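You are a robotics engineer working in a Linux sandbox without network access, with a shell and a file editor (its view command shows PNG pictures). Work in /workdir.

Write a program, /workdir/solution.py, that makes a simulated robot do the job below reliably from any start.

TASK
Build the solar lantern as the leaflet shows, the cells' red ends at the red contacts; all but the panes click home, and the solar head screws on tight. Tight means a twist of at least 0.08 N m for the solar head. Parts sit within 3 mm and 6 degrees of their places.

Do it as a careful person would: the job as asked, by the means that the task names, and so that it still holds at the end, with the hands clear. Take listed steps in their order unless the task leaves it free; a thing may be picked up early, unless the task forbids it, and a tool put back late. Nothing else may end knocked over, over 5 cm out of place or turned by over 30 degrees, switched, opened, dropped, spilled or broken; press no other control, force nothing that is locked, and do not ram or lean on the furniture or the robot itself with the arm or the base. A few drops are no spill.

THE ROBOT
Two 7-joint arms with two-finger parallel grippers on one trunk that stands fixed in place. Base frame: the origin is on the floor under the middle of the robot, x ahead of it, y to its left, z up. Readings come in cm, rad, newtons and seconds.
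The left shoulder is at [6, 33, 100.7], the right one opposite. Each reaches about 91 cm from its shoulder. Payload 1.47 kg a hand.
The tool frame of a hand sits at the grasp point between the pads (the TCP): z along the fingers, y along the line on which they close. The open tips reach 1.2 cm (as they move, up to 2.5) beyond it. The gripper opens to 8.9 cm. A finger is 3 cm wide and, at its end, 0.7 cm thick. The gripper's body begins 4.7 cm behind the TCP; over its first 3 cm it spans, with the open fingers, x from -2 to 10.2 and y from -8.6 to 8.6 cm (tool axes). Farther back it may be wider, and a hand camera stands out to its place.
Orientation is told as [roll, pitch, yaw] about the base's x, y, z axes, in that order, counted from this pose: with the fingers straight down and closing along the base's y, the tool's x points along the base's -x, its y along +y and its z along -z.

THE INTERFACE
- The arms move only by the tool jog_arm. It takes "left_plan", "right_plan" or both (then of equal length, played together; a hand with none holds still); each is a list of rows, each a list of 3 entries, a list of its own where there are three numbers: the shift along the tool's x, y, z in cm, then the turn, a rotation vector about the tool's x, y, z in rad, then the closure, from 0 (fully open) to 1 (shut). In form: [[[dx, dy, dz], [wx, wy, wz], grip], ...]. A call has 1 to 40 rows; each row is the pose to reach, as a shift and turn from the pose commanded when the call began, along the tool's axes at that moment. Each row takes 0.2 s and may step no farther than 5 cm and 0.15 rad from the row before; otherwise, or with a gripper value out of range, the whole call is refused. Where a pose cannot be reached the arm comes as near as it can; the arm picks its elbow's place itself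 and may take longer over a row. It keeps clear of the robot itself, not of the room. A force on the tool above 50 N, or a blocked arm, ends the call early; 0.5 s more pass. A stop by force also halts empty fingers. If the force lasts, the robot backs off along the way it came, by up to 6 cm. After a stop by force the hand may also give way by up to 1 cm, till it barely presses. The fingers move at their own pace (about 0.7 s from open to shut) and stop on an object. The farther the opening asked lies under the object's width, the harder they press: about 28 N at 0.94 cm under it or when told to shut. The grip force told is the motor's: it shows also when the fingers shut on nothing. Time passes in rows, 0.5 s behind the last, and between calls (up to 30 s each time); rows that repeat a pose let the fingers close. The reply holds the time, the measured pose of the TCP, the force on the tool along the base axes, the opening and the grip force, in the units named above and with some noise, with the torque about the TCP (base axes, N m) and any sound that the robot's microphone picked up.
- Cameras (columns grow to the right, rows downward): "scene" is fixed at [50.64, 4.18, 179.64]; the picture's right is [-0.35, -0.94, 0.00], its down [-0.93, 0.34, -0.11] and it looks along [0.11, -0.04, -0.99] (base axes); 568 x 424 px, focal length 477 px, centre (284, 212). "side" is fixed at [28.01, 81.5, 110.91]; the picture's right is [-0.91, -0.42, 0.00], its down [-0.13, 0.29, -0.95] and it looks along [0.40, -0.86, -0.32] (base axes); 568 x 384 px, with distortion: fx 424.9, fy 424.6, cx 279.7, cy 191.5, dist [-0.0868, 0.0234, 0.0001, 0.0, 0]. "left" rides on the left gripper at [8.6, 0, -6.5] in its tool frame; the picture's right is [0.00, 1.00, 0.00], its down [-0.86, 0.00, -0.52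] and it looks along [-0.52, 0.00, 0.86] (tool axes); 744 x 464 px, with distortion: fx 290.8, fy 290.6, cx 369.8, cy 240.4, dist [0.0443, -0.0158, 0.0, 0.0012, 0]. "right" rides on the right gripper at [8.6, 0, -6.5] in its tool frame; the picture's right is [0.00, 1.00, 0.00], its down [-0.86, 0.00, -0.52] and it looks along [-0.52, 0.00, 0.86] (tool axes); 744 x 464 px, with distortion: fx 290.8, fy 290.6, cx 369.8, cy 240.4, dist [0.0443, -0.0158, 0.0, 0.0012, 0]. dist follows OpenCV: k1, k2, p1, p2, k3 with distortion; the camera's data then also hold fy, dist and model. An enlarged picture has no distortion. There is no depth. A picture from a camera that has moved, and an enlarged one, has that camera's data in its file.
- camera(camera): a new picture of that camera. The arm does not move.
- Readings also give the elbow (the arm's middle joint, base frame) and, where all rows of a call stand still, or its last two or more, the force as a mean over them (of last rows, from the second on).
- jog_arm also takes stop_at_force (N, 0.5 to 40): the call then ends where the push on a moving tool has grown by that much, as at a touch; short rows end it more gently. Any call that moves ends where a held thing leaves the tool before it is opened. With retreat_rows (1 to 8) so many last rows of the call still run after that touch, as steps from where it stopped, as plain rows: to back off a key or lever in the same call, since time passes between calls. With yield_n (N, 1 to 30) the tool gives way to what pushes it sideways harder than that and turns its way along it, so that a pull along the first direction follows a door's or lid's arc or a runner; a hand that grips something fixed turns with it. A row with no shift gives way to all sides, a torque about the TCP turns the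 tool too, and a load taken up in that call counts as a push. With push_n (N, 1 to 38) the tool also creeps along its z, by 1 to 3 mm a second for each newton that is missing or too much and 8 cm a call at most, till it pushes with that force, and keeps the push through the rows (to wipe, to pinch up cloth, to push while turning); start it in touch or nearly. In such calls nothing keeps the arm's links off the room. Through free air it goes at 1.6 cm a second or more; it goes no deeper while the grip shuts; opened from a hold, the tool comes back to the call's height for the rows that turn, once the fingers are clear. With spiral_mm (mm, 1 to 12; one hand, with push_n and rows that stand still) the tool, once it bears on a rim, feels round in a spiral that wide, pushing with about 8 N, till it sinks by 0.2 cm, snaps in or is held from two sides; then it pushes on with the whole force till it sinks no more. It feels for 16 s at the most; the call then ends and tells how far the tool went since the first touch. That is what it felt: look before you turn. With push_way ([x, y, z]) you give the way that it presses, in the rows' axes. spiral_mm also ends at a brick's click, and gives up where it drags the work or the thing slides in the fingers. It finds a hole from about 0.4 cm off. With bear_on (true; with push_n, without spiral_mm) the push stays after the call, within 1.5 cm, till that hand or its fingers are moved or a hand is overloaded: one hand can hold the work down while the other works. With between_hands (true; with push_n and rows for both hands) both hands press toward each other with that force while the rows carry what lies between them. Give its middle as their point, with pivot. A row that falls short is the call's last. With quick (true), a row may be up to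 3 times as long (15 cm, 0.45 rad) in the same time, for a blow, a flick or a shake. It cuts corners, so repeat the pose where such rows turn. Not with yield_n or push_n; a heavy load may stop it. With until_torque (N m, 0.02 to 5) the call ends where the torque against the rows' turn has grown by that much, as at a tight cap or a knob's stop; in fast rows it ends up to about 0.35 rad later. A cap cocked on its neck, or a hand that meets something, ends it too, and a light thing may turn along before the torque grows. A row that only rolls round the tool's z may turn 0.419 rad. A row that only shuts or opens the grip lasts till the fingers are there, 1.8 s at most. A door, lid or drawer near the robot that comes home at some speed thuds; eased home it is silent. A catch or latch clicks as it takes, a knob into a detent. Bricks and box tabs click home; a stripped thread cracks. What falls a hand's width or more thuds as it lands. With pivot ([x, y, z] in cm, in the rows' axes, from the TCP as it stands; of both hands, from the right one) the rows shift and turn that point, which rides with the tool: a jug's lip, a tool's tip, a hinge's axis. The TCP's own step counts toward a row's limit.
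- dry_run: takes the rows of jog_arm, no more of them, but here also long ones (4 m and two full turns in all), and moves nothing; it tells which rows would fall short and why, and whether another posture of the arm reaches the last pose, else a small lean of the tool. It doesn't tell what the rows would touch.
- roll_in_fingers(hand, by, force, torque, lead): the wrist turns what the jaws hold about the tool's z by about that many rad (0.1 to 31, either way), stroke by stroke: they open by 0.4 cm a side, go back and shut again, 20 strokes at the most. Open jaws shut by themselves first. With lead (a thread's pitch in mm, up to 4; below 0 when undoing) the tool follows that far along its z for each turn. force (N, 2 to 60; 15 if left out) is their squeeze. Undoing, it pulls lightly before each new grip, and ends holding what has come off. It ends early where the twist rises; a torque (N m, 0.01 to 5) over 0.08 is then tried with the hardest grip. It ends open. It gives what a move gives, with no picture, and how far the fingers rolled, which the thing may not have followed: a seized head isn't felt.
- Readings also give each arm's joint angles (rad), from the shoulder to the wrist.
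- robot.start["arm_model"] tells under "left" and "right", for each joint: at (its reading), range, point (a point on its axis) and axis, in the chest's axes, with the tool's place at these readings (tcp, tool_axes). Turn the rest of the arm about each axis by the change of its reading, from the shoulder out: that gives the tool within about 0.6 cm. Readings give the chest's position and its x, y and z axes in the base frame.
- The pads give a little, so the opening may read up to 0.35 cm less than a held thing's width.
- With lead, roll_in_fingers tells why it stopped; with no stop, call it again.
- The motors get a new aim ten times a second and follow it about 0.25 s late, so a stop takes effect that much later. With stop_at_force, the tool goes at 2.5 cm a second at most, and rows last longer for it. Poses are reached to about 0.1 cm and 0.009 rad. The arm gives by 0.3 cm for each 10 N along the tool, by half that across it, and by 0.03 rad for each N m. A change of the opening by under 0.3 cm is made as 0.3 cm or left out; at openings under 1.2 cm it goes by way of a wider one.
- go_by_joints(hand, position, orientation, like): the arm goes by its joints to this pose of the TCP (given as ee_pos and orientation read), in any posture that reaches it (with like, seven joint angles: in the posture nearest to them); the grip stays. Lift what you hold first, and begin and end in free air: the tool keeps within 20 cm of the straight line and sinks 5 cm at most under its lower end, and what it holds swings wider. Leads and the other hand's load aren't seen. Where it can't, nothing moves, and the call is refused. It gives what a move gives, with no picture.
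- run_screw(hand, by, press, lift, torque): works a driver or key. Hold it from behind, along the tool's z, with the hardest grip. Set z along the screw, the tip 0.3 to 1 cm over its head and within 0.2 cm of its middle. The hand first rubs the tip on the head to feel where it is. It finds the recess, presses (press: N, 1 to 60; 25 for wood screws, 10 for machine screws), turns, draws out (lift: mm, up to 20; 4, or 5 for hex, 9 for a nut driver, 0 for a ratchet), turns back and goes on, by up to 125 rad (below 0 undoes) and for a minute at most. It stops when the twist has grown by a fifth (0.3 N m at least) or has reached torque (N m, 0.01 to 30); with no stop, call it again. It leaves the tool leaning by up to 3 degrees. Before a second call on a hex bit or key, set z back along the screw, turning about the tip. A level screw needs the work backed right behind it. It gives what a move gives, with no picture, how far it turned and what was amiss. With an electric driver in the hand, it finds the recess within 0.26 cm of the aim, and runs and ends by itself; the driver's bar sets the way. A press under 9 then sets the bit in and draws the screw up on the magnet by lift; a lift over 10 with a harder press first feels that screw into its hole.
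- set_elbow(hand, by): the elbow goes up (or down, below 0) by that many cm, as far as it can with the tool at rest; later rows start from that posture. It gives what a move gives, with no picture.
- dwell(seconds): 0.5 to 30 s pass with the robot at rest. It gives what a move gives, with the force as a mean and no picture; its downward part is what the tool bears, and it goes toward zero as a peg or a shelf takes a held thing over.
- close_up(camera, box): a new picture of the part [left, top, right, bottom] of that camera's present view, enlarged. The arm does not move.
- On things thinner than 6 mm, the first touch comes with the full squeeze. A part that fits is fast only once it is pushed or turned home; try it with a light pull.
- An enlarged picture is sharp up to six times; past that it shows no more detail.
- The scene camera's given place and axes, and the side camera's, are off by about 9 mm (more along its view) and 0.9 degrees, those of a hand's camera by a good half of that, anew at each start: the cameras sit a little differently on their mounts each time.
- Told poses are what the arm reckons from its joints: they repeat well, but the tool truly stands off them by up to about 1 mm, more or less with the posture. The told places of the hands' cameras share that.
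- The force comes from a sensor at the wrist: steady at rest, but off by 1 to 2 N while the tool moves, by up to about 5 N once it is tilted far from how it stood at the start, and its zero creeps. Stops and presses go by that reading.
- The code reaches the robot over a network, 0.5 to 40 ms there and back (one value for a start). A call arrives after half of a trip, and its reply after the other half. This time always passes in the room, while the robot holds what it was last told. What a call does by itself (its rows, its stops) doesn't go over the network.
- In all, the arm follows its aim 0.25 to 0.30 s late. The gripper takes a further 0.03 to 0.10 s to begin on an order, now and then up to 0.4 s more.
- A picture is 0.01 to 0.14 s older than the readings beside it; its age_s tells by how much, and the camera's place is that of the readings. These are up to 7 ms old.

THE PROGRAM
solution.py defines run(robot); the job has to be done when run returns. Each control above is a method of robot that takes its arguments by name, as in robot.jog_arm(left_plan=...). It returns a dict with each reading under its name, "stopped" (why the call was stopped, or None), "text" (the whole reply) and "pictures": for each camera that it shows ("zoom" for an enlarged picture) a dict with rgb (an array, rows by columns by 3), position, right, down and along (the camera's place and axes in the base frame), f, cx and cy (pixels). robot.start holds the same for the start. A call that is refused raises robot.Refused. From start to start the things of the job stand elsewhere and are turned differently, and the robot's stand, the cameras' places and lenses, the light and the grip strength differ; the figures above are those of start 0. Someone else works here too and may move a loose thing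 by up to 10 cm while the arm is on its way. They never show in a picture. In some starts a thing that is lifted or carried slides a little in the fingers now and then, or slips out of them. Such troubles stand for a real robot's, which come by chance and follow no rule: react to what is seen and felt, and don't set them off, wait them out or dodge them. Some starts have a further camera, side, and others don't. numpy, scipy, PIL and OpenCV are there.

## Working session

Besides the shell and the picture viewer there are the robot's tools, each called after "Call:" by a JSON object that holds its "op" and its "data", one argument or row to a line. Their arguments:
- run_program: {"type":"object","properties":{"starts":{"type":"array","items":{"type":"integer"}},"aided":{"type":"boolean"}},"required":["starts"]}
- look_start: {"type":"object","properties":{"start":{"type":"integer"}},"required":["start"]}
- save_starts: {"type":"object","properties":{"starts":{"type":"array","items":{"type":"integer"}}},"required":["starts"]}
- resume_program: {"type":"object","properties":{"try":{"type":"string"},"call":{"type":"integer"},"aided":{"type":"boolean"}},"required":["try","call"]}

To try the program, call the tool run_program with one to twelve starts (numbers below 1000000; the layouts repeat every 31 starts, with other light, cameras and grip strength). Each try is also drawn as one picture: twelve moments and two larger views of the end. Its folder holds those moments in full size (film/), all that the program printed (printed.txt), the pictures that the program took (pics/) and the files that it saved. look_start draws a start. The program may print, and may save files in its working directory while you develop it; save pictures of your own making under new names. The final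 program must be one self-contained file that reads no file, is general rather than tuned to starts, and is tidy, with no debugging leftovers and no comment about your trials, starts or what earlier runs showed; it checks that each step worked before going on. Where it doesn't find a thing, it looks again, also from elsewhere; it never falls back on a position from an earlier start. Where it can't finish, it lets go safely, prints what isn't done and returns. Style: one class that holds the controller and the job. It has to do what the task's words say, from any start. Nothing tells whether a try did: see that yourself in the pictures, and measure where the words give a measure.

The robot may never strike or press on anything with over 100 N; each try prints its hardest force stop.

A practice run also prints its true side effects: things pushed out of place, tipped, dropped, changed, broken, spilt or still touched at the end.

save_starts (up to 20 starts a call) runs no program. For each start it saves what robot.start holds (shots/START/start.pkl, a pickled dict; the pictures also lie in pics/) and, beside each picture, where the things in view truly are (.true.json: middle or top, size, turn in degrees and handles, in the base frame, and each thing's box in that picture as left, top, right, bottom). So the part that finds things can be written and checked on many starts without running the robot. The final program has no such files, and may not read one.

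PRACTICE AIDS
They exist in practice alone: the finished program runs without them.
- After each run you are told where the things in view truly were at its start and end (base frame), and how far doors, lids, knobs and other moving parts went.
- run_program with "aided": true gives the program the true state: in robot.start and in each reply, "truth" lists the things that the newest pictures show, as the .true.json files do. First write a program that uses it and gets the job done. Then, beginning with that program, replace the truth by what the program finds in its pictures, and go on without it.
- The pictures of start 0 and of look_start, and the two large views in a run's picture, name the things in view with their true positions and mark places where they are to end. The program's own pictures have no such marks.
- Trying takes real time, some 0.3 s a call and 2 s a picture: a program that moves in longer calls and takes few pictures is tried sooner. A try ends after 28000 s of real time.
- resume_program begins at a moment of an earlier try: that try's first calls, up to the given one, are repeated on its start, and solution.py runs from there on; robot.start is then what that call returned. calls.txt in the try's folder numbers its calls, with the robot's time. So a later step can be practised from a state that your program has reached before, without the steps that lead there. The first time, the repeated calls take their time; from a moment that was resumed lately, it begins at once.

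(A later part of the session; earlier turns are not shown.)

```bash
cd /workdir && sed -n 420,900p solution.py
```

```text
CARRYING_PACE = 1.8
ATTEMPTS = 8
NUDGED = (0.6, 0.6, 0.08, 0.003, 0.003, 0.06)
TURNED = (1.0, 1.0, 0.05, 0.002, 0.002, 0.45)


def rows_for(change, pace):
    """How many rows a shift and turn takes, at pace cm a row."""
    return max(np.linalg.norm(change[:3]) / pace, np.linalg.norm(change[3:]) / 0.1, 1e-6)


def eased(rows):
    """The shares of a way that so many rows reach, with half a step at either end."""
    count = math.ceil(rows)
    return np.r_[np.arange(count) + 0.5, count] / count


def tip_depth(opening):
    """How far the finger tips reach beyond the TCP."""
    return math.sqrt(5.5 ** 2 - (opening / 2 - 0.9) ** 2) - 2.955


def finger_solids(opening, margin):
    """The fingers as the hand's camera sees them."""
    tip, inner = tip_depth(opening), opening / 2
    solids = []
    for side in (1, -1):
        solids += [box(1.6 + margin, 0.36 + margin / 2, tip - 4.0, tip + margin, 0, side * (inner + 0.36 + margin / 2)),
                   box(0.8 + margin, 0.35 + margin, tip - 4.0, tip - 0.8 + margin, 0, side * (inner + 1.05)),
                   box(1.5 + margin, 1.5 + margin, tip - 8.0, tip - 3.9 + margin, 0, side * (inner + 1.5))]
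    return solids


@functools.lru_cache(64)
def hand_boxes(opening):
    """Boxes round the fingers, their links, the gripper's body, its camera and the last joint."""
    tip, inner = tip_depth(opening), opening / 2
    fingers = [cuboid((-half, half), (side * inner, side * (inner + thick)), (tip - far, tip - near)) for side in (1, -1)
               for half, thick, near, far in ((1.6, 0.72, 0, 4), (0.8, 1.4, 0.8, 4), (1.5, 2.4, 3.7, 5.2), (1.5, 3.5, 5.2, 6.4),
                                              (1.5, 4.4, 6.4, 10))]
    return np.array(fingers + [cuboid((-2.4, 2.9), (-5, 5), (-12, -4.6)), cuboid((-5.5, 0), (-3.5, 3.5), (-12, -8.2)),
                               cuboid((7, 10.8), (-1.5, 1.5), (-10, -6.2)), cuboid((2.9, 8), (-1, 1), (-14, -8.5)),
                               cuboid((-4.7, 4.7), (-4.7, 6.2), (-30, -12))])


def limb(start, end, axis, sideways):
    """A box round a link of the arm, which reaches sideways along its joint's axis."""
    along = unit(end - start - axis * (axis @ (end - start)))
    frame = shift(*start)
    frame[:3, :3] = np.c_[along, axis, np.cross(along, axis)]
    return frame @ cuboid((-4.5, np.linalg.norm(end - start) + 4.5), (-sideways, 5), (-4.5, 4.5))


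def grips(kind, pose, table):
    """The tool's poses, in the part's frame, that hold a part which lies so; each with its pinch."""
    down = -pose[2, :3]
    for hold in kind.pinches:
        for angle, tilt in itertools.product(hold.angles, TILTS[:1] if hold.drop else TILTS):
            closing = turn(z=angle)[:3, 1]
            slope = abs(closing @ down)
            room = carry(pose, hold.point)[2] - table - hold.floor - slope * (hold.width / 2 + 1.1) * (not hold.drop)
            room = room if kind in (POST, PANE, CANDLE) else min(room, hold.deep)
            if slope < 0.4 and room > 0.2:
                along, deep = unit(down - closing * (closing @ down)), min(hold.deep, room)
                frame = shift(*hold.point)
                frame[:3, :3] = np.c_[np.cross(closing, along), closing, along]
                share = min(1.0, room / (deep * math.cos(tilt) + 1.6 * abs(math.sin(tilt))))
                yield frame @ turn(y=tilt) @ shift(1.6 * (1 - share) * np.sign(tilt), 0, share * deep - tip_depth(hold.width)), hold


# ------------------------------------------------------------------ finding things by their colours

COLOURS = ('dark', 'white', 'warm', 'red', 'green', 'blue')


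def ramp(values, low, high):
    return np.clip((values - low) / (high - low), 0, 1)


def sample(view, layers, points):
    """The layers' values at points in the base frame, and whether the picture shows these points."""
    columns, rows = np.moveaxis(np.rint(project(view, points)[0]).astype(int), -1, 0)
    height, width = view.open.shape
    shown = (columns >= 0) & (columns < width) & (rows >= 0) & (rows < height)
    columns, rows = columns * shown, rows * shown
    return layers[rows, columns], shown & view.open[rows, columns]


def colour_layers(view, table):
    """How much each pixel has of each of the COLOURS, measured against the grey of the table round it."""
    red, green, blue = np.moveaxis(np.log(view.image + 4), 2, 0)
    tints = np.dstack([(red + green + blue) / 3, red - blue, green - (red + blue) / 2])
    values, shown = sample(view, tints, np.mgrid[45:75, -45:50, 0:1].reshape(3, -1).T + (0, 0, table))
    level, warm, green = np.moveaxis(tints - np.median(values[shown] if shown.sum() > 100 else tints.reshape(-1, 3), axis=0), 2, 0)
    grey = 1 - ramp(np.abs(warm) + np.abs(green), 0.2, 0.4)
    plain = np.where((np.abs(level) < 0.35) & (grey > 0.9), level, 0)[::8, ::8]
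    level = level - cv2.resize(ndimage.median_filter(plain, 21), level.shape[::-1])
    return np.dstack([ramp(-level, 0.2, 0.55) * grey, ramp(level, -0.05, 0.35) * grey, ramp(warm, 0.2, 0.5), ramp(warm / 2 - green, 0.25, 0.6),
                      ramp(green - np.abs(warm) / 2, 0.1, 0.4), ramp(-warm, 0.08, 0.28)]).astype(np.float32)


def masked(view, things, margin):
    """The view without what lies within margin pixels of the things: pairs of a convex solid's corners and its pose."""
    mask = np.ones(view.image.shape[:2], np.uint8)
    for corners, pose in things:
        pixels, depth = project(view, carry(pose, corners))
        if depth.min() > 0.5 or margin:
            cv2.fillConvexPoly(mask, cv2.convexHull(pixels.round().astype(np.int32)), 0)
    return SimpleNamespace(**{**vars(view), 'open': view.open & (ndimage.minimum_filter(mask, 2 * margin + 1) > 0)})


def make_view(picture, hand, told, mount_error, opening, table):
    """A picture with its camera's pose, its colours, and what the fingers hide of it."""
    tool, fingers = told @ inverse(MOUNT), finger_solids(opening, 0.08)
    image = cv2.GaussianBlur(picture['rgb'].astype(np.float32), (0, 0), 0.7)
    view = SimpleNamespace(hand=hand, told=told, pose=told @ mount_error, focal=picture['f'], centre=np.array([picture['cx'], picture['cy']]),
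                           image=image, open=np.ones(image.shape[:2], bool), blockers=[([planes_of(solid) for solid in fingers], tool)])
    view = masked(view, [(solid, tool) for solid in fingers], 4)
    view.colours = colour_layers(view, table)
    return view


def resting(kind, rest):
    """The pose of a thing that lies so on z = 0, its middle over the origin."""
    corners = carry(rest, kind.model.corners)
    low, high = corners.min(0), corners.max(0)
    return shift(*-(low + high)[:2] / 2, -low[2]) @ rest


def probes(kind, lie):
    """Points on a thing that lies so, with the weights of the colours expected there.

    They come in fours: one for each of its two colours, and two beside it, where its main colour should have ended.
    """
    corners = carry(lie, kind.model.corners)
    pitch, floor = max(np.ptp(corners, axis=0).max() / 45, 0.15), corners[:, 2].min()
    low, high = corners.min(0) - (3, 3, 0), corners.max(0) + (3, 3, 0)
    grid = np.stack(np.meshgrid(*(np.arange(a + pitch / 2, b, pitch) for a, b in zip(low, high)), indexing='ij'), -1)
    full = inside(kind.model.solids, carry(inverse(lie), grid.reshape(-1, 3)), pitch / 4).reshape(grid.shape[:3])
    covered = full.any(2)
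    distance, nearest = ndimage.distance_transform_edt(~covered, return_indices=True)
    height = np.where(full, grid[..., 2] - floor, 0).max(2)[tuple(nearest)]
    top = np.dstack([grid[:, :, 0, :2], floor + np.where(covered, height, height / 2)])
    beyond = distance - np.clip(0.4 * height / pitch, 2.5, 1.6 / pitch + 1)
    names = np.where(covered, kind.colour, np.where((beyond > 0) & (beyond < 2), 'other', 'any')).astype(object)
    for colour, planes in kind.marks:
        names[covered & inside([planes], carry(inverse(lie), top.reshape(-1, 3))).reshape(covered.shape)] = colour
    colours = sorted(set(names.ravel()) - {'any', 'other'})
    four = colours + [kind.colour] * (2 - len(colours)) + ['other'] * 2
    random = np.random.default_rng(0)
    points = np.stack([random.choice(top[names == name], 24) for name in four], 1).reshape(-1, 3)
    weights = [np.equal(COLOURS, kind.colour if name == 'other' else name) for name in four]
    return points, np.tile(weights, (24, 1)).astype(np.float32)


def likeness(views, points, weights):
    """For each point: how much it has of the colours, weighted, as a mean over the pictures that show it."""
    total, count = 0.0, 0
    for view in views:
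        values, shown = sample(view, view.colours, points)
        total, count = total + (values * weights).sum(-1) * shown, count + shown
    return total / np.maximum(count, 1)


def resemblance(views, trials, points, weights):
    """How like a thing the pictures are at each trial (x, y, yaw) of its probes: 1 at best."""
    scores = []
    for batch in np.array_split(trials, 1 + len(trials) * len(points) // 50000):
        flat = (batch[:, :1] + 1j * batch[:, 1:2]) + np.exp(1j * batch[:, 2:]) * (points[:, 0] + 1j * points[:, 1])
        values = likeness(views, np.dstack([flat.real, flat.imag, np.broadcast_to(points[:, 2], flat.shape)]), weights)
        fours = values.reshape(len(batch), len(points) // 4, 4).mean(1)
        scores.append(np.sort(fours[:, :2]) @ (0.7, 0.3) - fours[:, 2:].mean(1))
    return np.concatenate(scores)


def likely_poses(views, kind, lie, region, taken, count=4):
    """The poses in a region (two corners), outside the boxes taken, at which the colours are most like the thing's; with their scores."""
    points, weights = probes(kind, lie)
    width, length = np.sort(np.ptp(carry(lie, kind.model.corners), axis=0)[:2])
    pitch = float(np.clip(width / 7, 0.5, 1.0))
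    period = 2 * PI / (kind.turns or 12) if abs(lie[2, 2]) > 0.9 else 2 * PI
    spots = np.mgrid[region[0][0]:region[1][0]:pitch, region[0][1]:region[1][1]:pitch].reshape(2, -1).T
    spots = spots[distance_from(taken, spots) > 0]
    yaws = np.arange(0, period, min(2 * pitch / length, 0.3))
    trials = np.c_[np.repeat(spots, len(yaws), axis=0), np.tile(yaws, len(spots))]
    for many in (4, 12, 32, 96):
        scores = resemblance(views, trials, points[:many], weights[:many])
        best = np.argsort(-scores)[:max(len(trials) // 6, 2000)]
        trials, scores = trials[best], scores[best]
    found = []
    while len(trials) and len(found) < count and scores[0] > max(0.15, found[0][0] / 2 if found else 0):
        found.append((float(scores[0]), shift(*trials[0, :2]) @ turn(z=trials[0, 2]) @ lie))
        apart = np.linalg.norm(trials[:, :2] - trials[0, :2], axis=1) > max(width / 2, 2.0)
        trials, scores = trials[apart], scores[apart]
    return found


def over_table(view, front, room):
    """The view without what is seen against the floor, against the room's boxes or against the shadows at their feet."""
    height, width = view.open.shape
    spots = on_level(view, np.mgrid[:width:4, :height:4].T.reshape(-1, 2), front[2, 3])
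    mask = ((distance_from(room, spots[:, :2]) > 2) & (carry(inverse(front), spots)[:, 0] > 0.5)).reshape(math.ceil(height / 4), -1)
    return SimpleNamespace(**{**vars(view), 'open': view.open & mask.repeat(4, 0).repeat(4, 1)[:height, :width]})


def colour_grid(views, colour, others, points):
    """How well the pictures agree that the points have a colour which none of the other things explains; -1 within these."""
    alike = [(piece, other.pose) for other in others if other.kind.colour == colour for piece in other.kind.model.pieces]
    total, count = 0.0, 0
    for view in views:
        values, shown = sample(masked(view, alike, 1), view.colours[..., COLOURS.index(colour)], points)
        total, count = total + values * shown, count + shown
    grid = (total / np.maximum(count, 2.3)) ** 2
    for other in others:
        near = (np.abs(carry(inverse(other.pose @ other.kind.box), points[grid > 0.1])) < 1).all(1)
        cells = tuple(np.argwhere(grid > 0.1)[near].T)
        grid[cells] = np.where(inside(other.kind.model.solids, carry(inverse(other.pose), points[cells])), -1, grid[cells])
    return grid


def body_probes(kind, random):
    """Points in a thing with their colours, and points round it."""
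    model = kind.model
    low, high = model.corners.min(0) - 1.3, model.corners.max(0) + 1.3
    points, hull = random.uniform(low, high, (60000, 3)), [planes_of(model.corners)]
    around = points[inside(hull, points, 1.3) & ~inside(hull, points, 0.7)]
    within = points[inside(model.solids, points, -0.1)]
    reach = np.linalg.norm(within - (low + high) / 2, axis=1) ** 2
    within = random.choice(within, 96, p=reach / reach.sum())
    colours = np.full(len(within), kind.colour, object)
    for colour, planes in kind.marks:
        colours[inside([planes], within)] = colour
    return within, colours, random.choice(around, 96)


def tumbled_poses(views, kind, others, middle):
    """The poses, turned any way, round a point on the table in which a thing best fills the space that has its colours.

    With them comes a function that tells how well it does so in a given pose.
    """
    random, pitch, shape = np.random.default_rng(0), 0.4, (110, 110, 66)
    corner = middle - pitch * np.array([55, 55, 2])
    cells = corner + pitch * np.moveaxis(np.indices(shape, np.float32), 0, -1)
    within, colours, around = body_probes(kind, random)
    names, layer = np.unique([*colours, kind.colour], return_inverse=True)
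    sharp = np.array([colour_grid(views, name, others, cells) for name in names])
    sharp[..., :2] = -1
    soft = ndimage.gaussian_filter(np.where(sharp < 0, sharp, ndimage.maximum_filter(sharp, (1, 3, 3, 3))), (0, 1, 1, 1))
    centre = within.mean(0)

    def score(grids, rotations, places, many):
        points = np.r_[within[:many], around[:many // 2]] - centre
        index = np.clip(np.rint((points @ rotations.transpose(0, 2, 1) + places[:, None] - corner) / pitch).astype(int), 0, np.array(shape) - 1)
        values = grids[(np.r_[layer[:many], [layer[-1]] * (many // 2)], *np.moveaxis(index, 2, 0))]
        return values[:, :many].mean(1) - 0.5 * np.maximum(values[:, many:], 0).mean(1)

    turns = Rotation.random(200000, random_state=0)
    turns = turns[turns.apply((0, 0, 1))[:, 2] > (0.5 if kind.rests[0] is UPRIGHT else -0.5)][:48000]
    rotations, weights = turns.as_matrix(), np.maximum(sharp[layer[-1]], 1e-3).ravel() ** 3
    places = random.choice(cells.reshape(-1, 3), len(turns), p=weights / weights.sum()) - turns.apply(random.choice(within, len(turns)) - centre)
    scores = score(soft, rotations, places, 24)
    for grids, keep, many, size in ((soft, 1200, 32, 1.0), (soft, 500, 48, 0.6), (sharp, 250, 96, 0.3), (sharp, 120, 96, 0.15)):
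        best = np.argsort(-scores)[:keep]
        rotations, places = rotations[best], places[best]
        scores = score(grids, rotations, places, many)
        for _ in range(50):
            twist = random.normal(0, size / np.linalg.norm(within - centre, axis=1).mean(), (keep, 3))
            trial = Rotation.from_rotvec(twist).as_matrix() @ rotations, places + random.normal(0, size / 2, (keep, 3))
            trial_scores = score(grids, *trial, many)
            better = trial_scores > scores
            rotations[better], places[better], scores[better] = trial[0][better], trial[1][better], trial_scores[better]
    found = []
    for k in np.argsort(-scores):
        pose = shift(*places[k] - rotations[k] @ centre)
        pose[:3, :3] = rotations[k]
        outline = spatial.KDTree(carry(pose, kind.model.edges[:, :3]))
        if len(found) < 8 and all(outline.query(carry(other, kind.model.edges[::7, :3]))[0].mean() > 0.25 for other in found):
            found.append(pose)
    sharp = np.maximum(sharp, 0)
    return found, lambda pose: float(score(sharp, pose[None, :3, :3], carry(pose, [centre]), 96)[0])


def straight_edge(views, frame, reach, length):
    """The frame moved along its x, by reach at most, and turned a little, onto an edge that is darker on its -x side."""
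    offsets, slopes, along = np.meshgrid(np.arange(0, reach, 0.3), np.linspace(-0.1, 0.1, 11), np.linspace(-length, length, 30) / 2,
                                         indexing='ij')
    total, count = 0.0, 0
    for view in views:
        logs = np.log(view.image.mean(2) + 4)
        (outer, first), (inner, second) = (
            sample(view, logs, carry(frame, np.stack([offsets + slopes * along + side, along, 0 * along], -1))) for side in (-0.5, 0.5))
        total, count = total + (inner - outer) * (first & second), count + (first & second)
    contrast = np.clip(total / np.maximum(count, 1), -0.1, 0.3).mean(2)
    best = np.unravel_index((ndimage.gaussian_filter(contrast, 1) * (1 - 3 * np.abs(slopes[..., 0]))).argmax(), contrast.shape)
    return frame @ shift(offsets[best][0]) @ turn(z=-slopes[best][0])


def leaflet_foot(views, table):
    """The middle of the leaflet's lower edge, x pointing away from the robot: blank paper with two dark pictures rises behind it."""
    blank = np.array([-19.5, -17.5, -15.5, -5, -3, 3, 4.5, 16, 18, 19.5])
    marks = ([(1.2, y, 2.1, 'white', 1) for y in blank] + [(2.5, y, 4.3, 'white', 1) for y in blank] +
             [(x, y, 0, 'white', -1) for x in (-1, -2.5) for y in blank] +
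             [(x, side * y, x * 1.73, 'dark', 1) for x in (1.4, 2.6) for y in (8.8, 11.8) for side in (1, -1)])
    poses = [shift(x, y, table) @ turn(z=yaw) for x in np.arange(60, 106) for y in range(-26, 27, 2) for yaw in np.arange(-0.4, 0.41, 0.05)]
    points = np.array([(*mark[:3], 1) for mark in marks]) @ np.array(poses).transpose(0, 2, 1)
    weights = np.array([np.equal(COLOURS, colour) * sign for *_, colour, sign in marks])
    return poses[likeness(views, points[..., :3], weights).sum(1).argmax()]


def room_layout(views, table):
    """A frame on the table's front edge, x pointing inland, and boxes round what the arms keep away from.

    These are the wall along the table's right edge, the leaflet, which leans back, and the table's far left corner,
    where things lie that are no part of the job.
    """
    front = straight_edge(views, shift(22, 5, table), 38, 70)
    right = straight_edge([view for view in views if view.hand == 'right'], shift(65, -68, table) @ turn(z=PI / 2), 28, 35)
    wall = carry(inverse(front), right[:3, 3])[1]
    return front, [right @ cuboid((-20, -0.9), (-80, 80), (-70, 90)),
                   leaflet_foot(views, table) @ shift(-1.5) @ turn(y=PI / 6) @ cuboid((0, 6), (-22.5, 22.5), (0, 32)),
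                   front @ cuboid((27, 90), (wall + 102, wall + 200), (0, 7.9))]


def toward_contacts(view, pose):
    """The base's pose, turned by quarters till its x points to the red contacts."""
    contacts = [(x, side * y, 2.8) for x in (2.7, 3.0, 3.3) for y in (1.1, 1.4, 1.8, 2.1) for side in (1, -1)]
    weights = np.tile(np.equal(COLOURS, 'red'), (len(contacts), 1))
    return max((pose @ turn(z=k * PI / 2) for k in range(4)), key=lambda turned: likeness([view], carry(turned, contacts), weights).sum())


class Mishap(Exception):
    """A step did not go as planned."""


@dataclasses.dataclass(eq=False)
class Thing:
    """Something on the table or in a hand."""
    kind: SimpleNamespace
    pose: np.ndarray
    home: 'Thing' = None  # the fixture that it came in
    stowed: bool = False  # whether it is in that fixture
    askew: bool = False  # whether it has fallen and does not rest flat on the table
    seat: np.ndarray = None  # its pose in the base, once it is built in
    grip: np.ndarray = None  # its pose in the tool, while it is held
    aim: np.ndarray = None  # the seat that it was last taken to
    hold: SimpleNamespace = None  # the pinch by which it is held


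class LanternBuilder:
    """The controller of the two arms, and the job."""

    def __init__(self, robot):
        self.robot = robot
        self.reply = robot.start
        self.closure = dict.fromkeys(HANDS, 0.0)
        self.mount_error = dict.fromkeys(HANDS, np.eye(4))
        self.pad_offsets = {hand: [0.0] for hand in HANDS}
        self.sights = []
        self.heard = ''
        self.table = 74.0
        self.front = None
        self.room = []
        self.unknown = [cuboid((25, 110), (-70, 70), (0, self.table + 15))]
        self.things = []
        self.base = None
        self.load = None
        self.lost = None
        self.active = None

    # -------------------------------------------------------------- readings

    def call(self, control, **arguments):
        try:
            self.reply = {**self.reply, **getattr(self.robot, control)(**arguments)}
        except self.robot.Refused as refusal:
            raise Mishap(str(refusal)) from refusal
        self.heard += ''.join(line for line in self.reply['text'].splitlines() if line.startswith('heard'))
        return self.reply

    def reading(self, hand, name):
        return np.array(self.reply[f'{hand}_{name}'], float)

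    def tool(self, hand):
        pose = shift(*self.reading(hand, 'ee_pos'))
        pose[:3, :3] = Rotation.from_euler('xyz', self.reading(hand, 'orientation')).as_matrix()
        return pose @ DOWN

    def opening(self, hand):
        return round(float(self.reading(hand, 'grip_width')), 2)

    def holds(self, hand):
        return self.load is not None and hand == self.active

    # -------------------------------------------------------------- kinematics

    def shoulder(self, hand):
        return np.add(self.robot.start['chest position'], self.robot.start['arm_model'][hand]['point'][0])

    def arm(self, hand, angles):
        """The tool's pose and the joints' points and axes at these joint angles."""
        model = self.robot.start['arm_model'][hand]
        rotation, origin = np.eye(3), np.array(self.robot.start['chest position'], float)
        points, axes = np.array(model['point']), unit(np.array(model['axis']))
        for k, change in enumerate(angles - np.array(model['at'])):
            joint = cv2.Rodrigues(axes[k] * change)[0]
            moved = rotation @ (points[k] - joint @ points[k])
            points[k], axes[k] = rotation @ points[k] + origin, rotation @ axes[k]
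            rotation, origin = rotation @ joint, origin + moved
        pose = shift(*(rotation @ model['tcp'] + origin))
        pose[:3, :3] = rotation @ np.array(model['tool_axes']).T
        return pose, points, axes

    def posture(self, hand, pose):
        """Joint angles for the pose with the elbow straight up, or None where the arm would be near a limit."""
        wrist = carry(pose, [0, 0, -24.7]) - self.shoulder(hand)
        if np.linalg.norm(wrist) > 73:
            return None
        angles = np.array([math.atan2(wrist[1], wrist[0]) * self.robot.start['arm_model'][hand]['axis'][0][2], 0.3, 0, 1.7, 0, 1.0, 0])
        at, _, axes = self.arm(hand, angles)
        angles[6] = heading(inverse(at) @ pose) * (axes[6] @ at[:3, 2])
        free = [0, 1, 3, 4, 5, 6]
        for _ in range(20):
            at, points, axes = self.arm(hand, angles)
            error = np.r_[(pose[:3, 3] - at[:3, 3]) / 30, cv2.Rodrigues(pose[:3, :3] @ at[:3, :3].T)[0].ravel()]
            if np.abs(error).max() < 5e-4:
                angles[6] = wrap(angles[6])
                roomy = 0.62 < angles[3] < 2.9 and 0.2 < angles[5] < 2.7 and abs(angles[4]) < 2.4 and abs(angles[6]) < 2.9
                return angles if roomy else None
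            jacobian = np.vstack([np.cross(axes, at[:3, 3] - points).T / 30, axes.T])[:, free]
            change = jacobian.T @ np.linalg.solve(jacobian @ jacobian.T + 1e-3 * np.eye(6), error)
            angles[free] += change * min(1.0, 0.5 / np.abs(change).max())
        return None

    def body(self, hand, angles, opening):
        """The tool's pose, and boxes round the hand, the forearm and the elbow."""
        pose, points, axes = self.arm(hand, angles)
        forearm, elbow = limb(points[5], points[3], axes[5], 11), limb(points[3], points[2], axes[3], 12.5)
        return pose, np.concatenate([pose @ hand_boxes(opening), [forearm, elbow]])

    def obstacles(self, hand, without=(), parked=True):
        """Boxes round the room, the things on the table and the other arm, be it parked or where it is."""
        other = OTHER[hand]
        angles = self.posture(other, PARK[other]) if parked else self.reading(other, 'joint angles')
        return np.array([*self.room, *self.unknown, *self.body(other, angles, WIDEST)[1], *self.boxes(without)])

    def boxes(self, without=()):
        return [thing.pose @ thing.kind.box for thing in self.others(without)]

    # -------------------------------------------------------------- motion

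    def jog(self, hand, steps, **options):
        """Plays steps (shift and rotation vector in the tool's axes) as rows; gives the reason of a stop, if any."""
        rows = [[list(map(float, six[:3])), list(map(float, six[3:])), self.closure[hand]] for six in steps]
        return self.call('jog_arm', **{f'{hand}_plan': rows}, **options)['stopped']

    def glide(self, hand, goal, pace=3.0, **options):
        """Goes straight to the goal, by pace cm a row at most; gives the reason of a stop, if any."""
        change = six_of(inverse(self.tool(hand)) @ goal)
        return self.jog(hand, [change * share for share in eased(min(rows_for(change, pace), 39))], **options)

    def move(self, hand, goal, pace=3.0, **options):
        stopped = self.glide(hand, goal, pace, **options)
        if stopped:
            raise Mishap(stopped)

    def rise(self, hand, height):
        self.move(hand, shift(z=height) @ self.tool(hand), 1.5)

    def swing(self, hand, pose, angles, splits=2):
        """Goes to the pose by the joints, in two halves if it is refused in one go."""
        try:
            stopped = self.call('go_by_joints', hand=hand, position=pose[:3, 3].tolist(), like=angles.tolist(),
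                                orientation=Rotation.from_matrix((pose @ DOWN)[:3, :3]).as_euler('xyz').tolist())['stopped']
        except Mishap:
            if not splits:
                raise
            halfway = (self.reading(hand, 'joint angles') + angles) / 2
            self.swing(hand, self.arm(hand, halfway)[0], halfway, splits - 1)
            return self.swing(hand, pose, angles, splits - 1)
        if stopped:
            raise Mishap(stopped)
```

```bash
cd /workdir && sed -n 900,1310p solution.py
```

```text
            raise Mishap(stopped)

    def bear(self, hand, angles):
        """Carries the load gently along the way that the joints would take to these angles."""
        start = self.reading(hand, 'joint angles')
        offset = six_of(inverse(self.arm(hand, start)[0]) @ self.tool(hand))

        def way(shares):
            return [self.arm(hand, start + (angles - start) * share)[0] @ step(offset * (1 - share)) for share in shares]

        samples = way(np.linspace(0, 1, 11))
        shares = eased(10 * max(rows_for(six_of(inverse(a) @ b), CARRYING_PACE) for a, b in zip(samples, samples[1:])))
        for stretch in np.array_split(shares, math.ceil(len(shares) / 30)):
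            stopped = self.jog(hand, [six_of(inverse(self.tool(hand)) @ pose) for pose in way(stretch)])
            if stopped:
                raise Mishap(stopped)

    def fingers(self, hand, opening):
        self.closure[hand] = float(np.clip(1 - opening / WIDEST, 0, 1))
        self.jog(hand, [np.zeros(6)] * 2)

    def route(self, hand, goal):
        """The lowest clear way to the goal: the poses after rising and before sinking, and the posture for the second."""
        opening, load = self.opening(hand), self.load if self.holds(hand) else None
        carried = np.array([load.grip @ load.kind.box] if load else np.zeros((0, 4, 4)))
        sunk = shift(z=load.hold.slide if load else 0) @ carried
        obstacles = self.obstacles(hand, [load], parked=False)
        ends = [(self.tool(hand), self.reading(hand, 'joint angles')), (goal, self.posture(hand, goal))]
        allowance = max(0.0, 0.8 - clearance(self.body(hand, ends[0][1], opening)[1][-2:], obstacles))

        def gap(angles):
            """The least clearance; links that begin in a tight spot may stay as near as they are."""
            pose, boxes = self.body(hand, angles, opening)
            return min(clearance(np.concatenate([boxes[:-2], pose @ carried, pose @ sunk]), obstacles), clearance(boxes[-2:], obstacles) + allowance)

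        def clear(first, last, margin):
            count = math.ceil(np.abs(last - first) @ (35, 35, 20, 20, 10, 12, 5) + 1e-6)
            near = gap(first) - 0.25, gap(last) - 0.25
            return all(gap(first + (last - first) * k / count) > min(margin, near[0] + 0.2 * k, near[1] + 0.2 * (count - k))
                       for k in range(1, count))

        @functools.cache
        def station(end, margin, height, pull):
            """The pose and posture over an end, drawn toward the shoulder by pull for each cm of lift; None if they are blocked."""
            pose, below = ends[end]
            lift = max(0.0, self.table + height - bounds(pose @ np.concatenate([hand_boxes(opening), carried]))[0][:, 2].min())
            pose = shift(*unit((self.shoulder(hand) - pose[:3, 3])[:2]) * pull * lift, lift) @ pose
            angles = self.posture(hand, pose) if lift else below
            least = margin / 3 if end else min(margin / 3, gap(below) - 0.01 + (gap(below) < 0))
            return (pose, angles) if angles is not None and gap(angles) > least and clear(below, angles, 0) else None

        pulls = sorted(itertools.product((0, 0.4, 0.8, -0.4), repeat=2), key=lambda pair: np.abs(pair).sum())
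        for margin, height, pair in itertools.product((1.5, 0.5), np.arange(7.5, 48, 2.5), pulls) if ends[1][1] is not None else ():
            up, over = (station(end, margin, height, pull) for end, pull in enumerate(pair))
            if up and over and clear(up[1], over[1], margin):
                return up[0], *over
        raise Mishap('there is no clear way for the arm')

    def convey(self, hand, goal):
        """Takes the hand to the goal over whatever is in the way."""
        up, over, angles = self.route(hand, goal)
        if np.linalg.norm((up - self.tool(hand))[:3, 3]) > 0.1:
            self.move(hand, up)
        if self.holds(hand):
            self.bear(hand, angles)
        else:
            self.swing(hand, over, angles)
        if np.linalg.norm((over - goal)[:3, 3]) > 0.1:
            self.move(hand, goal, stop_at_force=8)

    def park(self, hand):
        if np.abs(self.tool(hand) - PARK[hand]).max() > 0.5:
            self.convey(hand, PARK[hand])

    def travel(self, hand, goal):
        """Parks the other hand, then takes this one to the goal."""
        self.park(OTHER[hand])
        if self.load is None:
            self.active = hand
        self.convey(hand, goal)

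    # -------------------------------------------------------------- pictures

    def look(self, hand, points=None, margin=1.0):
        """A picture of the hand's camera, enlarged to the points with a margin in cm."""
        lens = self.robot.start['pictures'][hand]
        size = np.array(lens['rgb'].shape[1::-1], float)
        low, high = np.zeros(2), size
        if points is not None:
            local = carry(inverse(self.tool(hand) @ MOUNT @ self.mount_error[hand]), points)
            depth = np.maximum(local[:, 2:], 2.0)
            slopes = np.clip(np.vstack([(local[:, :2] - margin) / depth, (local[:, :2] + margin) / depth]), -1.3, 1.3)
            square = (slopes ** 2).sum(1, keepdims=True)
            pixels = slopes * (1 + lens['dist'][0] * square + lens['dist'][1] * square ** 2) * lens['f'] + (lens['cx'], lens['cy'])
            low, high = np.clip(pixels.min(0), 0, size), np.clip(pixels.max(0), 0, size)
            span = size * np.clip(((high - low) / size).max(), 1 / 6, 1)
            low = np.clip((low + high - span) / 2, 0, size - span)
            high = low + span
        picture = self.call('close_up', camera=hand, box=[round(v) for v in (*low, *high)])['pictures']['zoom']
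        opening = self.load.hold.width + 0.2 if self.holds(hand) else self.opening(hand)
        return make_view(picture, hand, self.tool(hand) @ MOUNT, self.mount_error[hand], opening, self.table)

    def viewpoint(self, hand, point, distance, ways, parked=True):
        """A pose from which the hand's camera points at the point from that far: the first of the ways (bearing,
        outward tilt and yaw of the tool) that is within reach and clear, or None."""
        obstacles = self.obstacles(hand, [self.load] if parked else [], parked)
        for bearing, tilt, yaw in ways:
            pose = turn(z=bearing) @ turn(y=-tilt) @ turn(z=yaw) @ DOWN
            pose[:3, 3] = point - carry(pose @ MOUNT, unit(np.array([0, -0.15, 1])) * distance)
            angles = self.posture(hand, pose)
            if angles is not None and clearance(self.body(hand, angles, WIDEST)[1], obstacles) > (1.5 if parked else 2.9):
                return pose
        return None

    def bearing(self, hand, point):
        return math.atan2(*(point - self.shoulder(hand))[1::-1])

    def gaze(self, hand, point, distance, yaws):
        """Points the hand's camera at the point, with the tool as upright as the arm allows; tells whether it could."""
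        pose = self.viewpoint(hand, point, distance, itertools.product([self.bearing(hand, point)], np.arange(0, 1.0, 0.15), yaws))
        if pose is not None:
            self.travel(hand, pose)
        return pose is not None

    def side_views(self, pane):
        """The picture, if it can be had, that the free hand takes of the lantern and of the face of a pane in or over it.

        The camera's pose is corrected so that the picture agrees with where the lantern is known to be.
        """
        hand, point = OTHER[self.active], pane.pose[:3, 3]
        bearings = [self.bearing(hand, point) + swing for swing in (0, 0.3, -0.3, 0.6, -0.6, 0.9, -0.9)]
        ways = [(bearing, tilt, 0) for bearing in bearings for tilt in (0.6, 0.45, 0.75) if abs(math.sin(bearing - heading(pane.pose))) > 0.55]
        if np.abs(self.tool(hand) - PARK[hand]).max() < 0.5:
            pose = self.viewpoint(hand, point, 36, ways, parked=False)
            if pose is None:
                return []
            self.convey(hand, pose)
        view = self.look(hand, self.outline(pane, self.base), 1.5)
        view.blockers.append(([planes_of(solid) for solid in finger_solids(self.opening(self.active), 0.15)], self.tool(self.active)))
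        seen = self.fit(view, self.base, [0.4, 0.4, 0.4, 0.004, 0.004, 0.004])
        if seen is None:
            return []
        view.pose = self.base.pose @ inverse(seen) @ view.pose
        return [view]

    # -------------------------------------------------------------- knowing where things are

    def add(self, kind, pose=UPRIGHT, home=None):
        self.things.append(Thing(kind, pose, home, home is not None))
        return self.things[-1]

    def lantern(self):
        return [thing for thing in self.things if thing.seat is not None]

    def in_lantern(self, thing, pose):
        """Tells whether a loose thing in that pose lies in or on the lantern."""
        return thing is not self.base and clearance(pose[None] @ thing.kind.box, self.base.pose[None] @ cuboid((-5.6, 5.6), (-5.6, 5.6), (0, 25))) < 0

    def carried_by(self, thing):
        """The thing and all that is built into it or stands in it."""
        if thing is self.base:
            return self.lantern()
        return [other for other in self.things if other is thing or other.stowed and other.home is thing]

    def update(self, thing, pose):
        change = pose @ inverse(thing.pose)
        for member in self.carried_by(thing):
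            member.pose = change @ member.pose

    def others(self, without):
        return [thing for thing in self.things if thing not in without]

    def blockers(self, around, without=()):
        """The solids of the things near a pose, which may hide it."""
        return [(thing.kind.model.solids, thing.pose) for thing in self.others(without) if np.linalg.norm((thing.pose - around)[:2, 3]) < 22]

    def model_of(self, members):
        """One wire model of several things, in the frame of the first."""
        return assembled([(member.kind.model, inverse(members[0].pose) @ member.pose) for member in members])

    def find(self, views, thing, region, floor=0.0):
        """Where in the region, that high over the table, the pictures may show a thing: scores and poses, the best first."""
        kind, members = thing.kind, self.carried_by(thing)
        model, obstacles = self.model_of(members), self.others(members + [thing.home] * (kind is CELL))
        bare = [masked(view, [(other.kind.model.corners, other.pose) for other in obstacles], 0) for view in views]
        found = []
        for rest in kind.rests:
            lie = shift(z=self.table + floor) @ resting(kind, rest)
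            reach = np.maximum(np.ptp(carry(lie, kind.model.corners), axis=0)[:2] / 8, 1.0)
            for colours, pose in likely_poses(bare, kind, lie, region, self.room + [other.pose @ other.kind.box for other in obstacles]):
                frame = pose @ inverse(lie) @ shift(z=self.table)
                pose, support = refit(views, model, pose, frame, [*reach, 0.01, 0.001, 0.001, 0.2], self.blockers(pose, members))
                found.append((support + colours, pose))
        return sorted(found, key=lambda each: -each[0])

    def wide_view(self, hand):
        """A picture of all that the hand's camera sees, with the fingers out of the way if they are empty."""
        if self.closure[hand] > 0 and not self.holds(hand):
            self.fingers(hand, WIDEST)
        return self.look(hand)

    def peer(self, point, yaws):
        """A picture of the table round a point, by the nearer hand that is free; as a list, empty if none can be had."""
        for hand in sorted(HANDS, key=lambda hand: abs(point[1] - self.shoulder(hand)[1])):
            with contextlib.suppress(Mishap):
                if not self.holds(hand) and self.gaze(hand, np.r_[point[:2], self.table], 36, yaws):
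                    return [self.wide_view(hand)]
        return []

    def locate(self, views, thing, region, floor=0.0):
        """Puts a thing where the pictures show it, after a closer look if they leave a doubt; tells whether it was found."""
        found = self.find(views, thing, region, floor) if views else []
        sure = found[:1] if found and found[0][0] > 0.3 + max([0.8] + [score for score, _ in found[1:]]) else []
        for score, pose in found[:3]:
            if not sure and score > 0.6:
                point = (pose @ thing.kind.box)[:2, 3]
                close = self.peer(point, (PI, 2.2, -2.2))
                sure = [each for each in self.find(close, thing, (point - 5, point + 5), floor) if each[0] > 1.0] if close else []
        if sure:
            pose, turns = sure[0][1], thing.kind.turns if sure[0][1][2, 2] > 0.9 else 0
            alike = [pose @ turn(z=2 * PI * k / turns) for k in range(turns)] or [pose]
            self.update(thing, min(alike, key=lambda each: np.abs(each - thing.pose)[:3, :3].sum()))
        return bool(sure)

    def overview(self, offset):
        """Pictures of the table, two by each hand."""
        views = []
        for hand, side in zip(HANDS, (1, -1)):
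            for x, tilt in ((48, 0.3), (66, 0.6)):
                with contextlib.suppress(Mishap):
                    self.travel(hand, shift(x - abs(offset) / 2, side * (21 - offset), self.table + 33) @ turn(y=-tilt) @ turn(z=PI) @ DOWN)
                    views.append(self.wide_view(hand))
        return views

    def search(self, views, kind, floor=0.0):
        """Finds a new thing, with what stands in it, in the pictures of the table, taking more of them from elsewhere if need be."""
        thing = self.add(kind)
        for slot in kind.slots:
            self.add(kind.holds, slot, thing)
        for offset in (None, 12, -6):
            if offset is not None:
                views += self.overview(offset)
            if any(self.locate(some, thing, WORKSPACE, floor) for some in ([[view] for view in views[:-5:-1]] if kind is BASE else [views[-4:]])):
                return thing
        raise Mishap(f'the {kind.name} is not to be seen')

    def survey(self):
        """Finds the base, calibrates the cameras on it, then finds the room's edges and all other things."""
        self.things = []
        views = self.overview(0)
        self.front, self.room = room_layout(views, self.table)
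        self.base = self.search(views, BASE)
        self.base.seat = np.eye(4)
        self.sights = self.sight_base()
        self.calibrate(0.15)
        for view in views:
            view.pose = view.told @ self.mount_error[view.hand]
        self.front, self.room = room_layout(views, self.table)
        for kind in (ROOF, RACK, HOLDER):
            self.search(views, kind)
        cells = [self.search(views, CELL, 0.5) for _ in range(2)]
        middle = np.mean([cell.pose[:3, 3] for cell in cells], axis=0)
        rest = self.add(REST, shift(*middle[:2], self.table) @ turn(z=heading(cells[0].pose, 2)))
        for cell in cells:
            cell.home = rest
        for kind in (COVER, HEAD, CANDLE):
            self.search(views, kind)
        self.unknown = []

    def sight_base(self):
        """Looks at the base from several sides; gives for each picture the hand, its camera's told pose and the base's pose in that camera."""
        sights = []
        for hand in HANDS[::-1]:
            for yaw in (-0.7, -2.0, 2.0, 0.7):
                if self.gaze(hand, self.base.pose[:3, 3] + (0, 0, 2), 38, [yaw]):
                    view = self.look(hand, [self.base.pose[:3, 3] + (0, 0, 2)], 10)
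                    pose, support = refit([view], BASE.model, self.base.pose, self.base.pose, [1.8, 1.8, 1.2, 0.03, 0.03, 0.08])
                    if not sights:
                        pose = toward_contacts(view, pose)
                        self.base.pose = self.base.pose @ turn(z=heading(inverse(self.base.pose) @ pose))
                        pose, support = refit([view], BASE.model, pose, pose, [0.5, 0.5, 0.5, 0.03, 0.03, 0.03])
                    if support > 0.5:
                        sights.append((hand, view.told, inverse(view.pose) @ pose))
        if min(sum(sight[0] == hand for sight in sights) for hand in HANDS) < 2:
            raise Mishap('the base is not seen well enough to calibrate the cameras')
        return sights

    def calibrate(self, doubt):
        """Works out how the cameras sit, where the base is and how high the table, which is known within the doubt."""
        guess = shift(*self.base.pose[:2, 3], self.table) @ turn(z=heading(self.base.pose))

        def misfit(values):
            errors, base = dict(zip(HANDS, values[:12].reshape(2, 6))), guess @ step(values[12:])
            return np.concatenate([six_of(inverse(base) @ told @ step(errors[hand]) @ seen) / (0.04, 0.04, 0.05, 0.005, 0.005, 0.003)
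                                   for hand, told, seen in self.sights] +
                                  [error / (0.5, 0.5, 0.5, 0.01, 0.01, 0.01) for error in errors.values()] +
                                  [values[14:17] / (doubt, 0.002, 0.002)])

        values = optimize.least_squares(misfit, optimize.least_squares(misfit, np.zeros(18)).x, loss='soft_l1').x
        self.mount_error = dict(zip(HANDS, map(step, values[:12].reshape(2, 6))))
        self.base.pose = guess @ step(values[12:] * (1, 1, 1, 0, 0, 1))
        self.table = self.base.pose[2, 3]

    def feel_table(self):
        """Touches a free spot of the table with the finger tips, and corrects the cameras and all heights by what it feels."""
        spots, inland, reach = self.table_spots()
        space = np.minimum(distance_from([*self.room, *self.boxes()], spots), inland)
        poses = [shift(*spots[k], self.table + tip_depth(0)) @ turn(z=yaw) @ DOWN
                 for k in np.argsort(0.1 * np.abs(reach['left'] - 50) - np.minimum(space, 5))[:100] for yaw in (PI, 2, -2)]
        obstacles = self.obstacles('left')
        pose = next((pose for pose in poses if self.strain('left', pose, HOVER, 0, obstacles) < 1.5), poses[0])
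        self.fingers('left', 0)
        self.travel('left', shift(z=HOVER) @ pose)
        self.move('left', shift(z=1.2) @ pose, 0.5, stop_at_force=5)
        if not self.glide('left', shift(z=-1.2) @ pose, 0.1, stop_at_force=2.5):
            raise Mishap('the table is not felt where it was seen')
        change = self.tool('left')[2, 3] - pose[2, 3]
        self.table += change
        for thing in self.things:
            thing.pose = shift(z=change) @ thing.pose
        self.calibrate(0.003)
        self.rise('left', HOVER)

    def fit(self, view, thing, spread, least=0.45):
        """The pose of a thing, with what is built into it, near where it should be; None if it is not there."""
        members = self.lantern() if thing is self.base else [thing]
        centre = (thing.pose @ thing.kind.box)[:3, 3]
        frame = thing.pose if abs(thing.pose[2, 2]) > 0.9 else shift(*centre) @ turn(z=heading(thing.pose, 2))
        pose, support = refit([view], self.model_of(members), thing.pose, frame, spread, self.blockers(thing.pose, members))
        return pose if support > least else None

    def confirm(self, view, thing, spread):
        """Updates a thing's pose from a picture; it counts as lost if it is not there."""
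        pose = self.fit(view, thing, spread)
        if pose is None:
            self.lost = thing
            raise Mishap(f'the {thing.kind.name} is not where it was')
        self.update(thing, pose)

    def shows_lantern(self, view):
        """Tells whether enough of the lantern is in sight to judge by; the roof can hide nearly all of it."""
        members = self.lantern()
        blockers = self.blockers(self.base.pose, members) + view.blockers
        return len(seen_edges(view, self.model_of(members), self.base.pose, blockers)) > 40

    def look_at_load(self, *others):
        hand, load = self.active, self.load
        self.update(load, self.tool(hand) @ load.grip)
        return self.look(hand, self.outline(load, *others), 1.2)

    def pinches(self, width):
        """Tells whether the opening fits a part of that width."""
        return -min(0.45, width - 0.08) < self.opening(self.active) - width < 0.25

    def check_grip(self, slipping=False):
        """A part that no longer sits between the pads is lost, somewhere under the hand; if it still hangs there, it is put down."""
        load = self.load
        if slipping or not self.pinches(load.hold.width):
            self.update(load, self.tool(self.active) @ load.grip)
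            if self.opening(self.active) > 0.04:
                self.put_down()
            self.update(load, shift(z=self.table - self.outline(load)[:, 2].min()) @ load.pose)
            self.load, self.lost = None, load
            raise Mishap(f'the {load.kind.name} has slipped in the hand')

    def confirm_load(self, views):
        """Fits the part in the hand, which may have slid between the pads or left them.

        Across the pads a pane shows too little of itself; there it lies where the hand's other parts were seen to lie.
        """
        self.check_grip()
        load, tool = self.load, self.tool(self.active)
        frame, blockers = tool @ shift(z=tip_depth(load.hold.width) - 0.7), self.blockers(tool, self.carried_by(load))
        across = np.array([1, 0.001, 1, 0.001, 1, 0.001] if load.hold is BY_FACES else [1] * 6)
        pose, support = refit(views, load.kind.model, tool @ load.grip, frame, across * [0.1, 0.08, 0.06, 0.01, 0.005, 0.02], blockers)
        if load.hold is not BY_FACES or len(views) > 1:
            for sunk in (0, 1.9) if load.kind in (POST, PANE) else (0,):
                guess = tool @ shift(z=sunk) @ load.grip
                slid, borne_out = refit(views, load.kind.model, guess, frame, across * [1.2, 0.08, 1.2, 0.015, 0.2, 0.03], blockers)
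                if borne_out > support + 0.06:
                    pose, support = slid, borne_out
        self.update(load, pose)
        load.grip = inverse(tool) @ pose
        if load.kind in (CELL, COVER, POST):
            self.pad_offsets[self.active].append(load.grip[1, 3])

    def likely_places(self, thing):
        """The free slots of a part's fixture and the seat that it was bound for; each with a spread and a name."""
        filled = np.array([other.pose[:3, 3] for other in self.others([thing])])
        slots = [thing.home.pose @ slot for slot in thing.home.kind.slots] if thing.home else []
        places = [(pose, [0.15, 0.15, 0.1, 0.04, 0.04, 0.03], 'stowed') for pose in slots if np.linalg.norm(filled - pose[:3, 3], axis=1).min() > 1]
        if thing.aim is not None:
            places.append((shift(z=thing.kind.snap) @ self.base.pose @ thing.aim, [0.2, 0.2, 0.8, 0.02, 0.02, 0.02], 'on its seat'))
        return places

    def inspect(self, thing, point):
        """Looks at the table round a point from three sides, and finds the thing there; tells whether it did."""
        views = [view for yaws in ((1.2, 2.0, 0.6), (-1.2, -2.0, -0.6), (PI, 2.2, -2.2)) for view in self.peer(point, yaws)]
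        if views and thing is self.base and (pose := self.fit(views[-1], thing, TURNED, 0.6)) is not None:
            self.update(thing, pose)
            return True
        if len(views) < 2 or thing.kind in (BASE, HOLDER, RACK):
            return self.locate(views, thing, (point - 20, point + 20))
        if thing.kind in (POST, PANE) and self.fit(views[-1], thing.home, NUDGED) is None:
            self.locate(views, thing.home, (point - 25, point + 25))
        return self.recognise([over_table(view, self.front, self.room) for view in views], thing, point)

    def recognise(self, views, thing, point):
        """Finds a part near a point, be it flat on the table, in a likely place or askew on other things; tells whether it did."""
        kind, found = thing.kind, []
        tumbled, filling = tumbled_poses(views, kind, self.others([thing]), np.r_[point, self.table])
```

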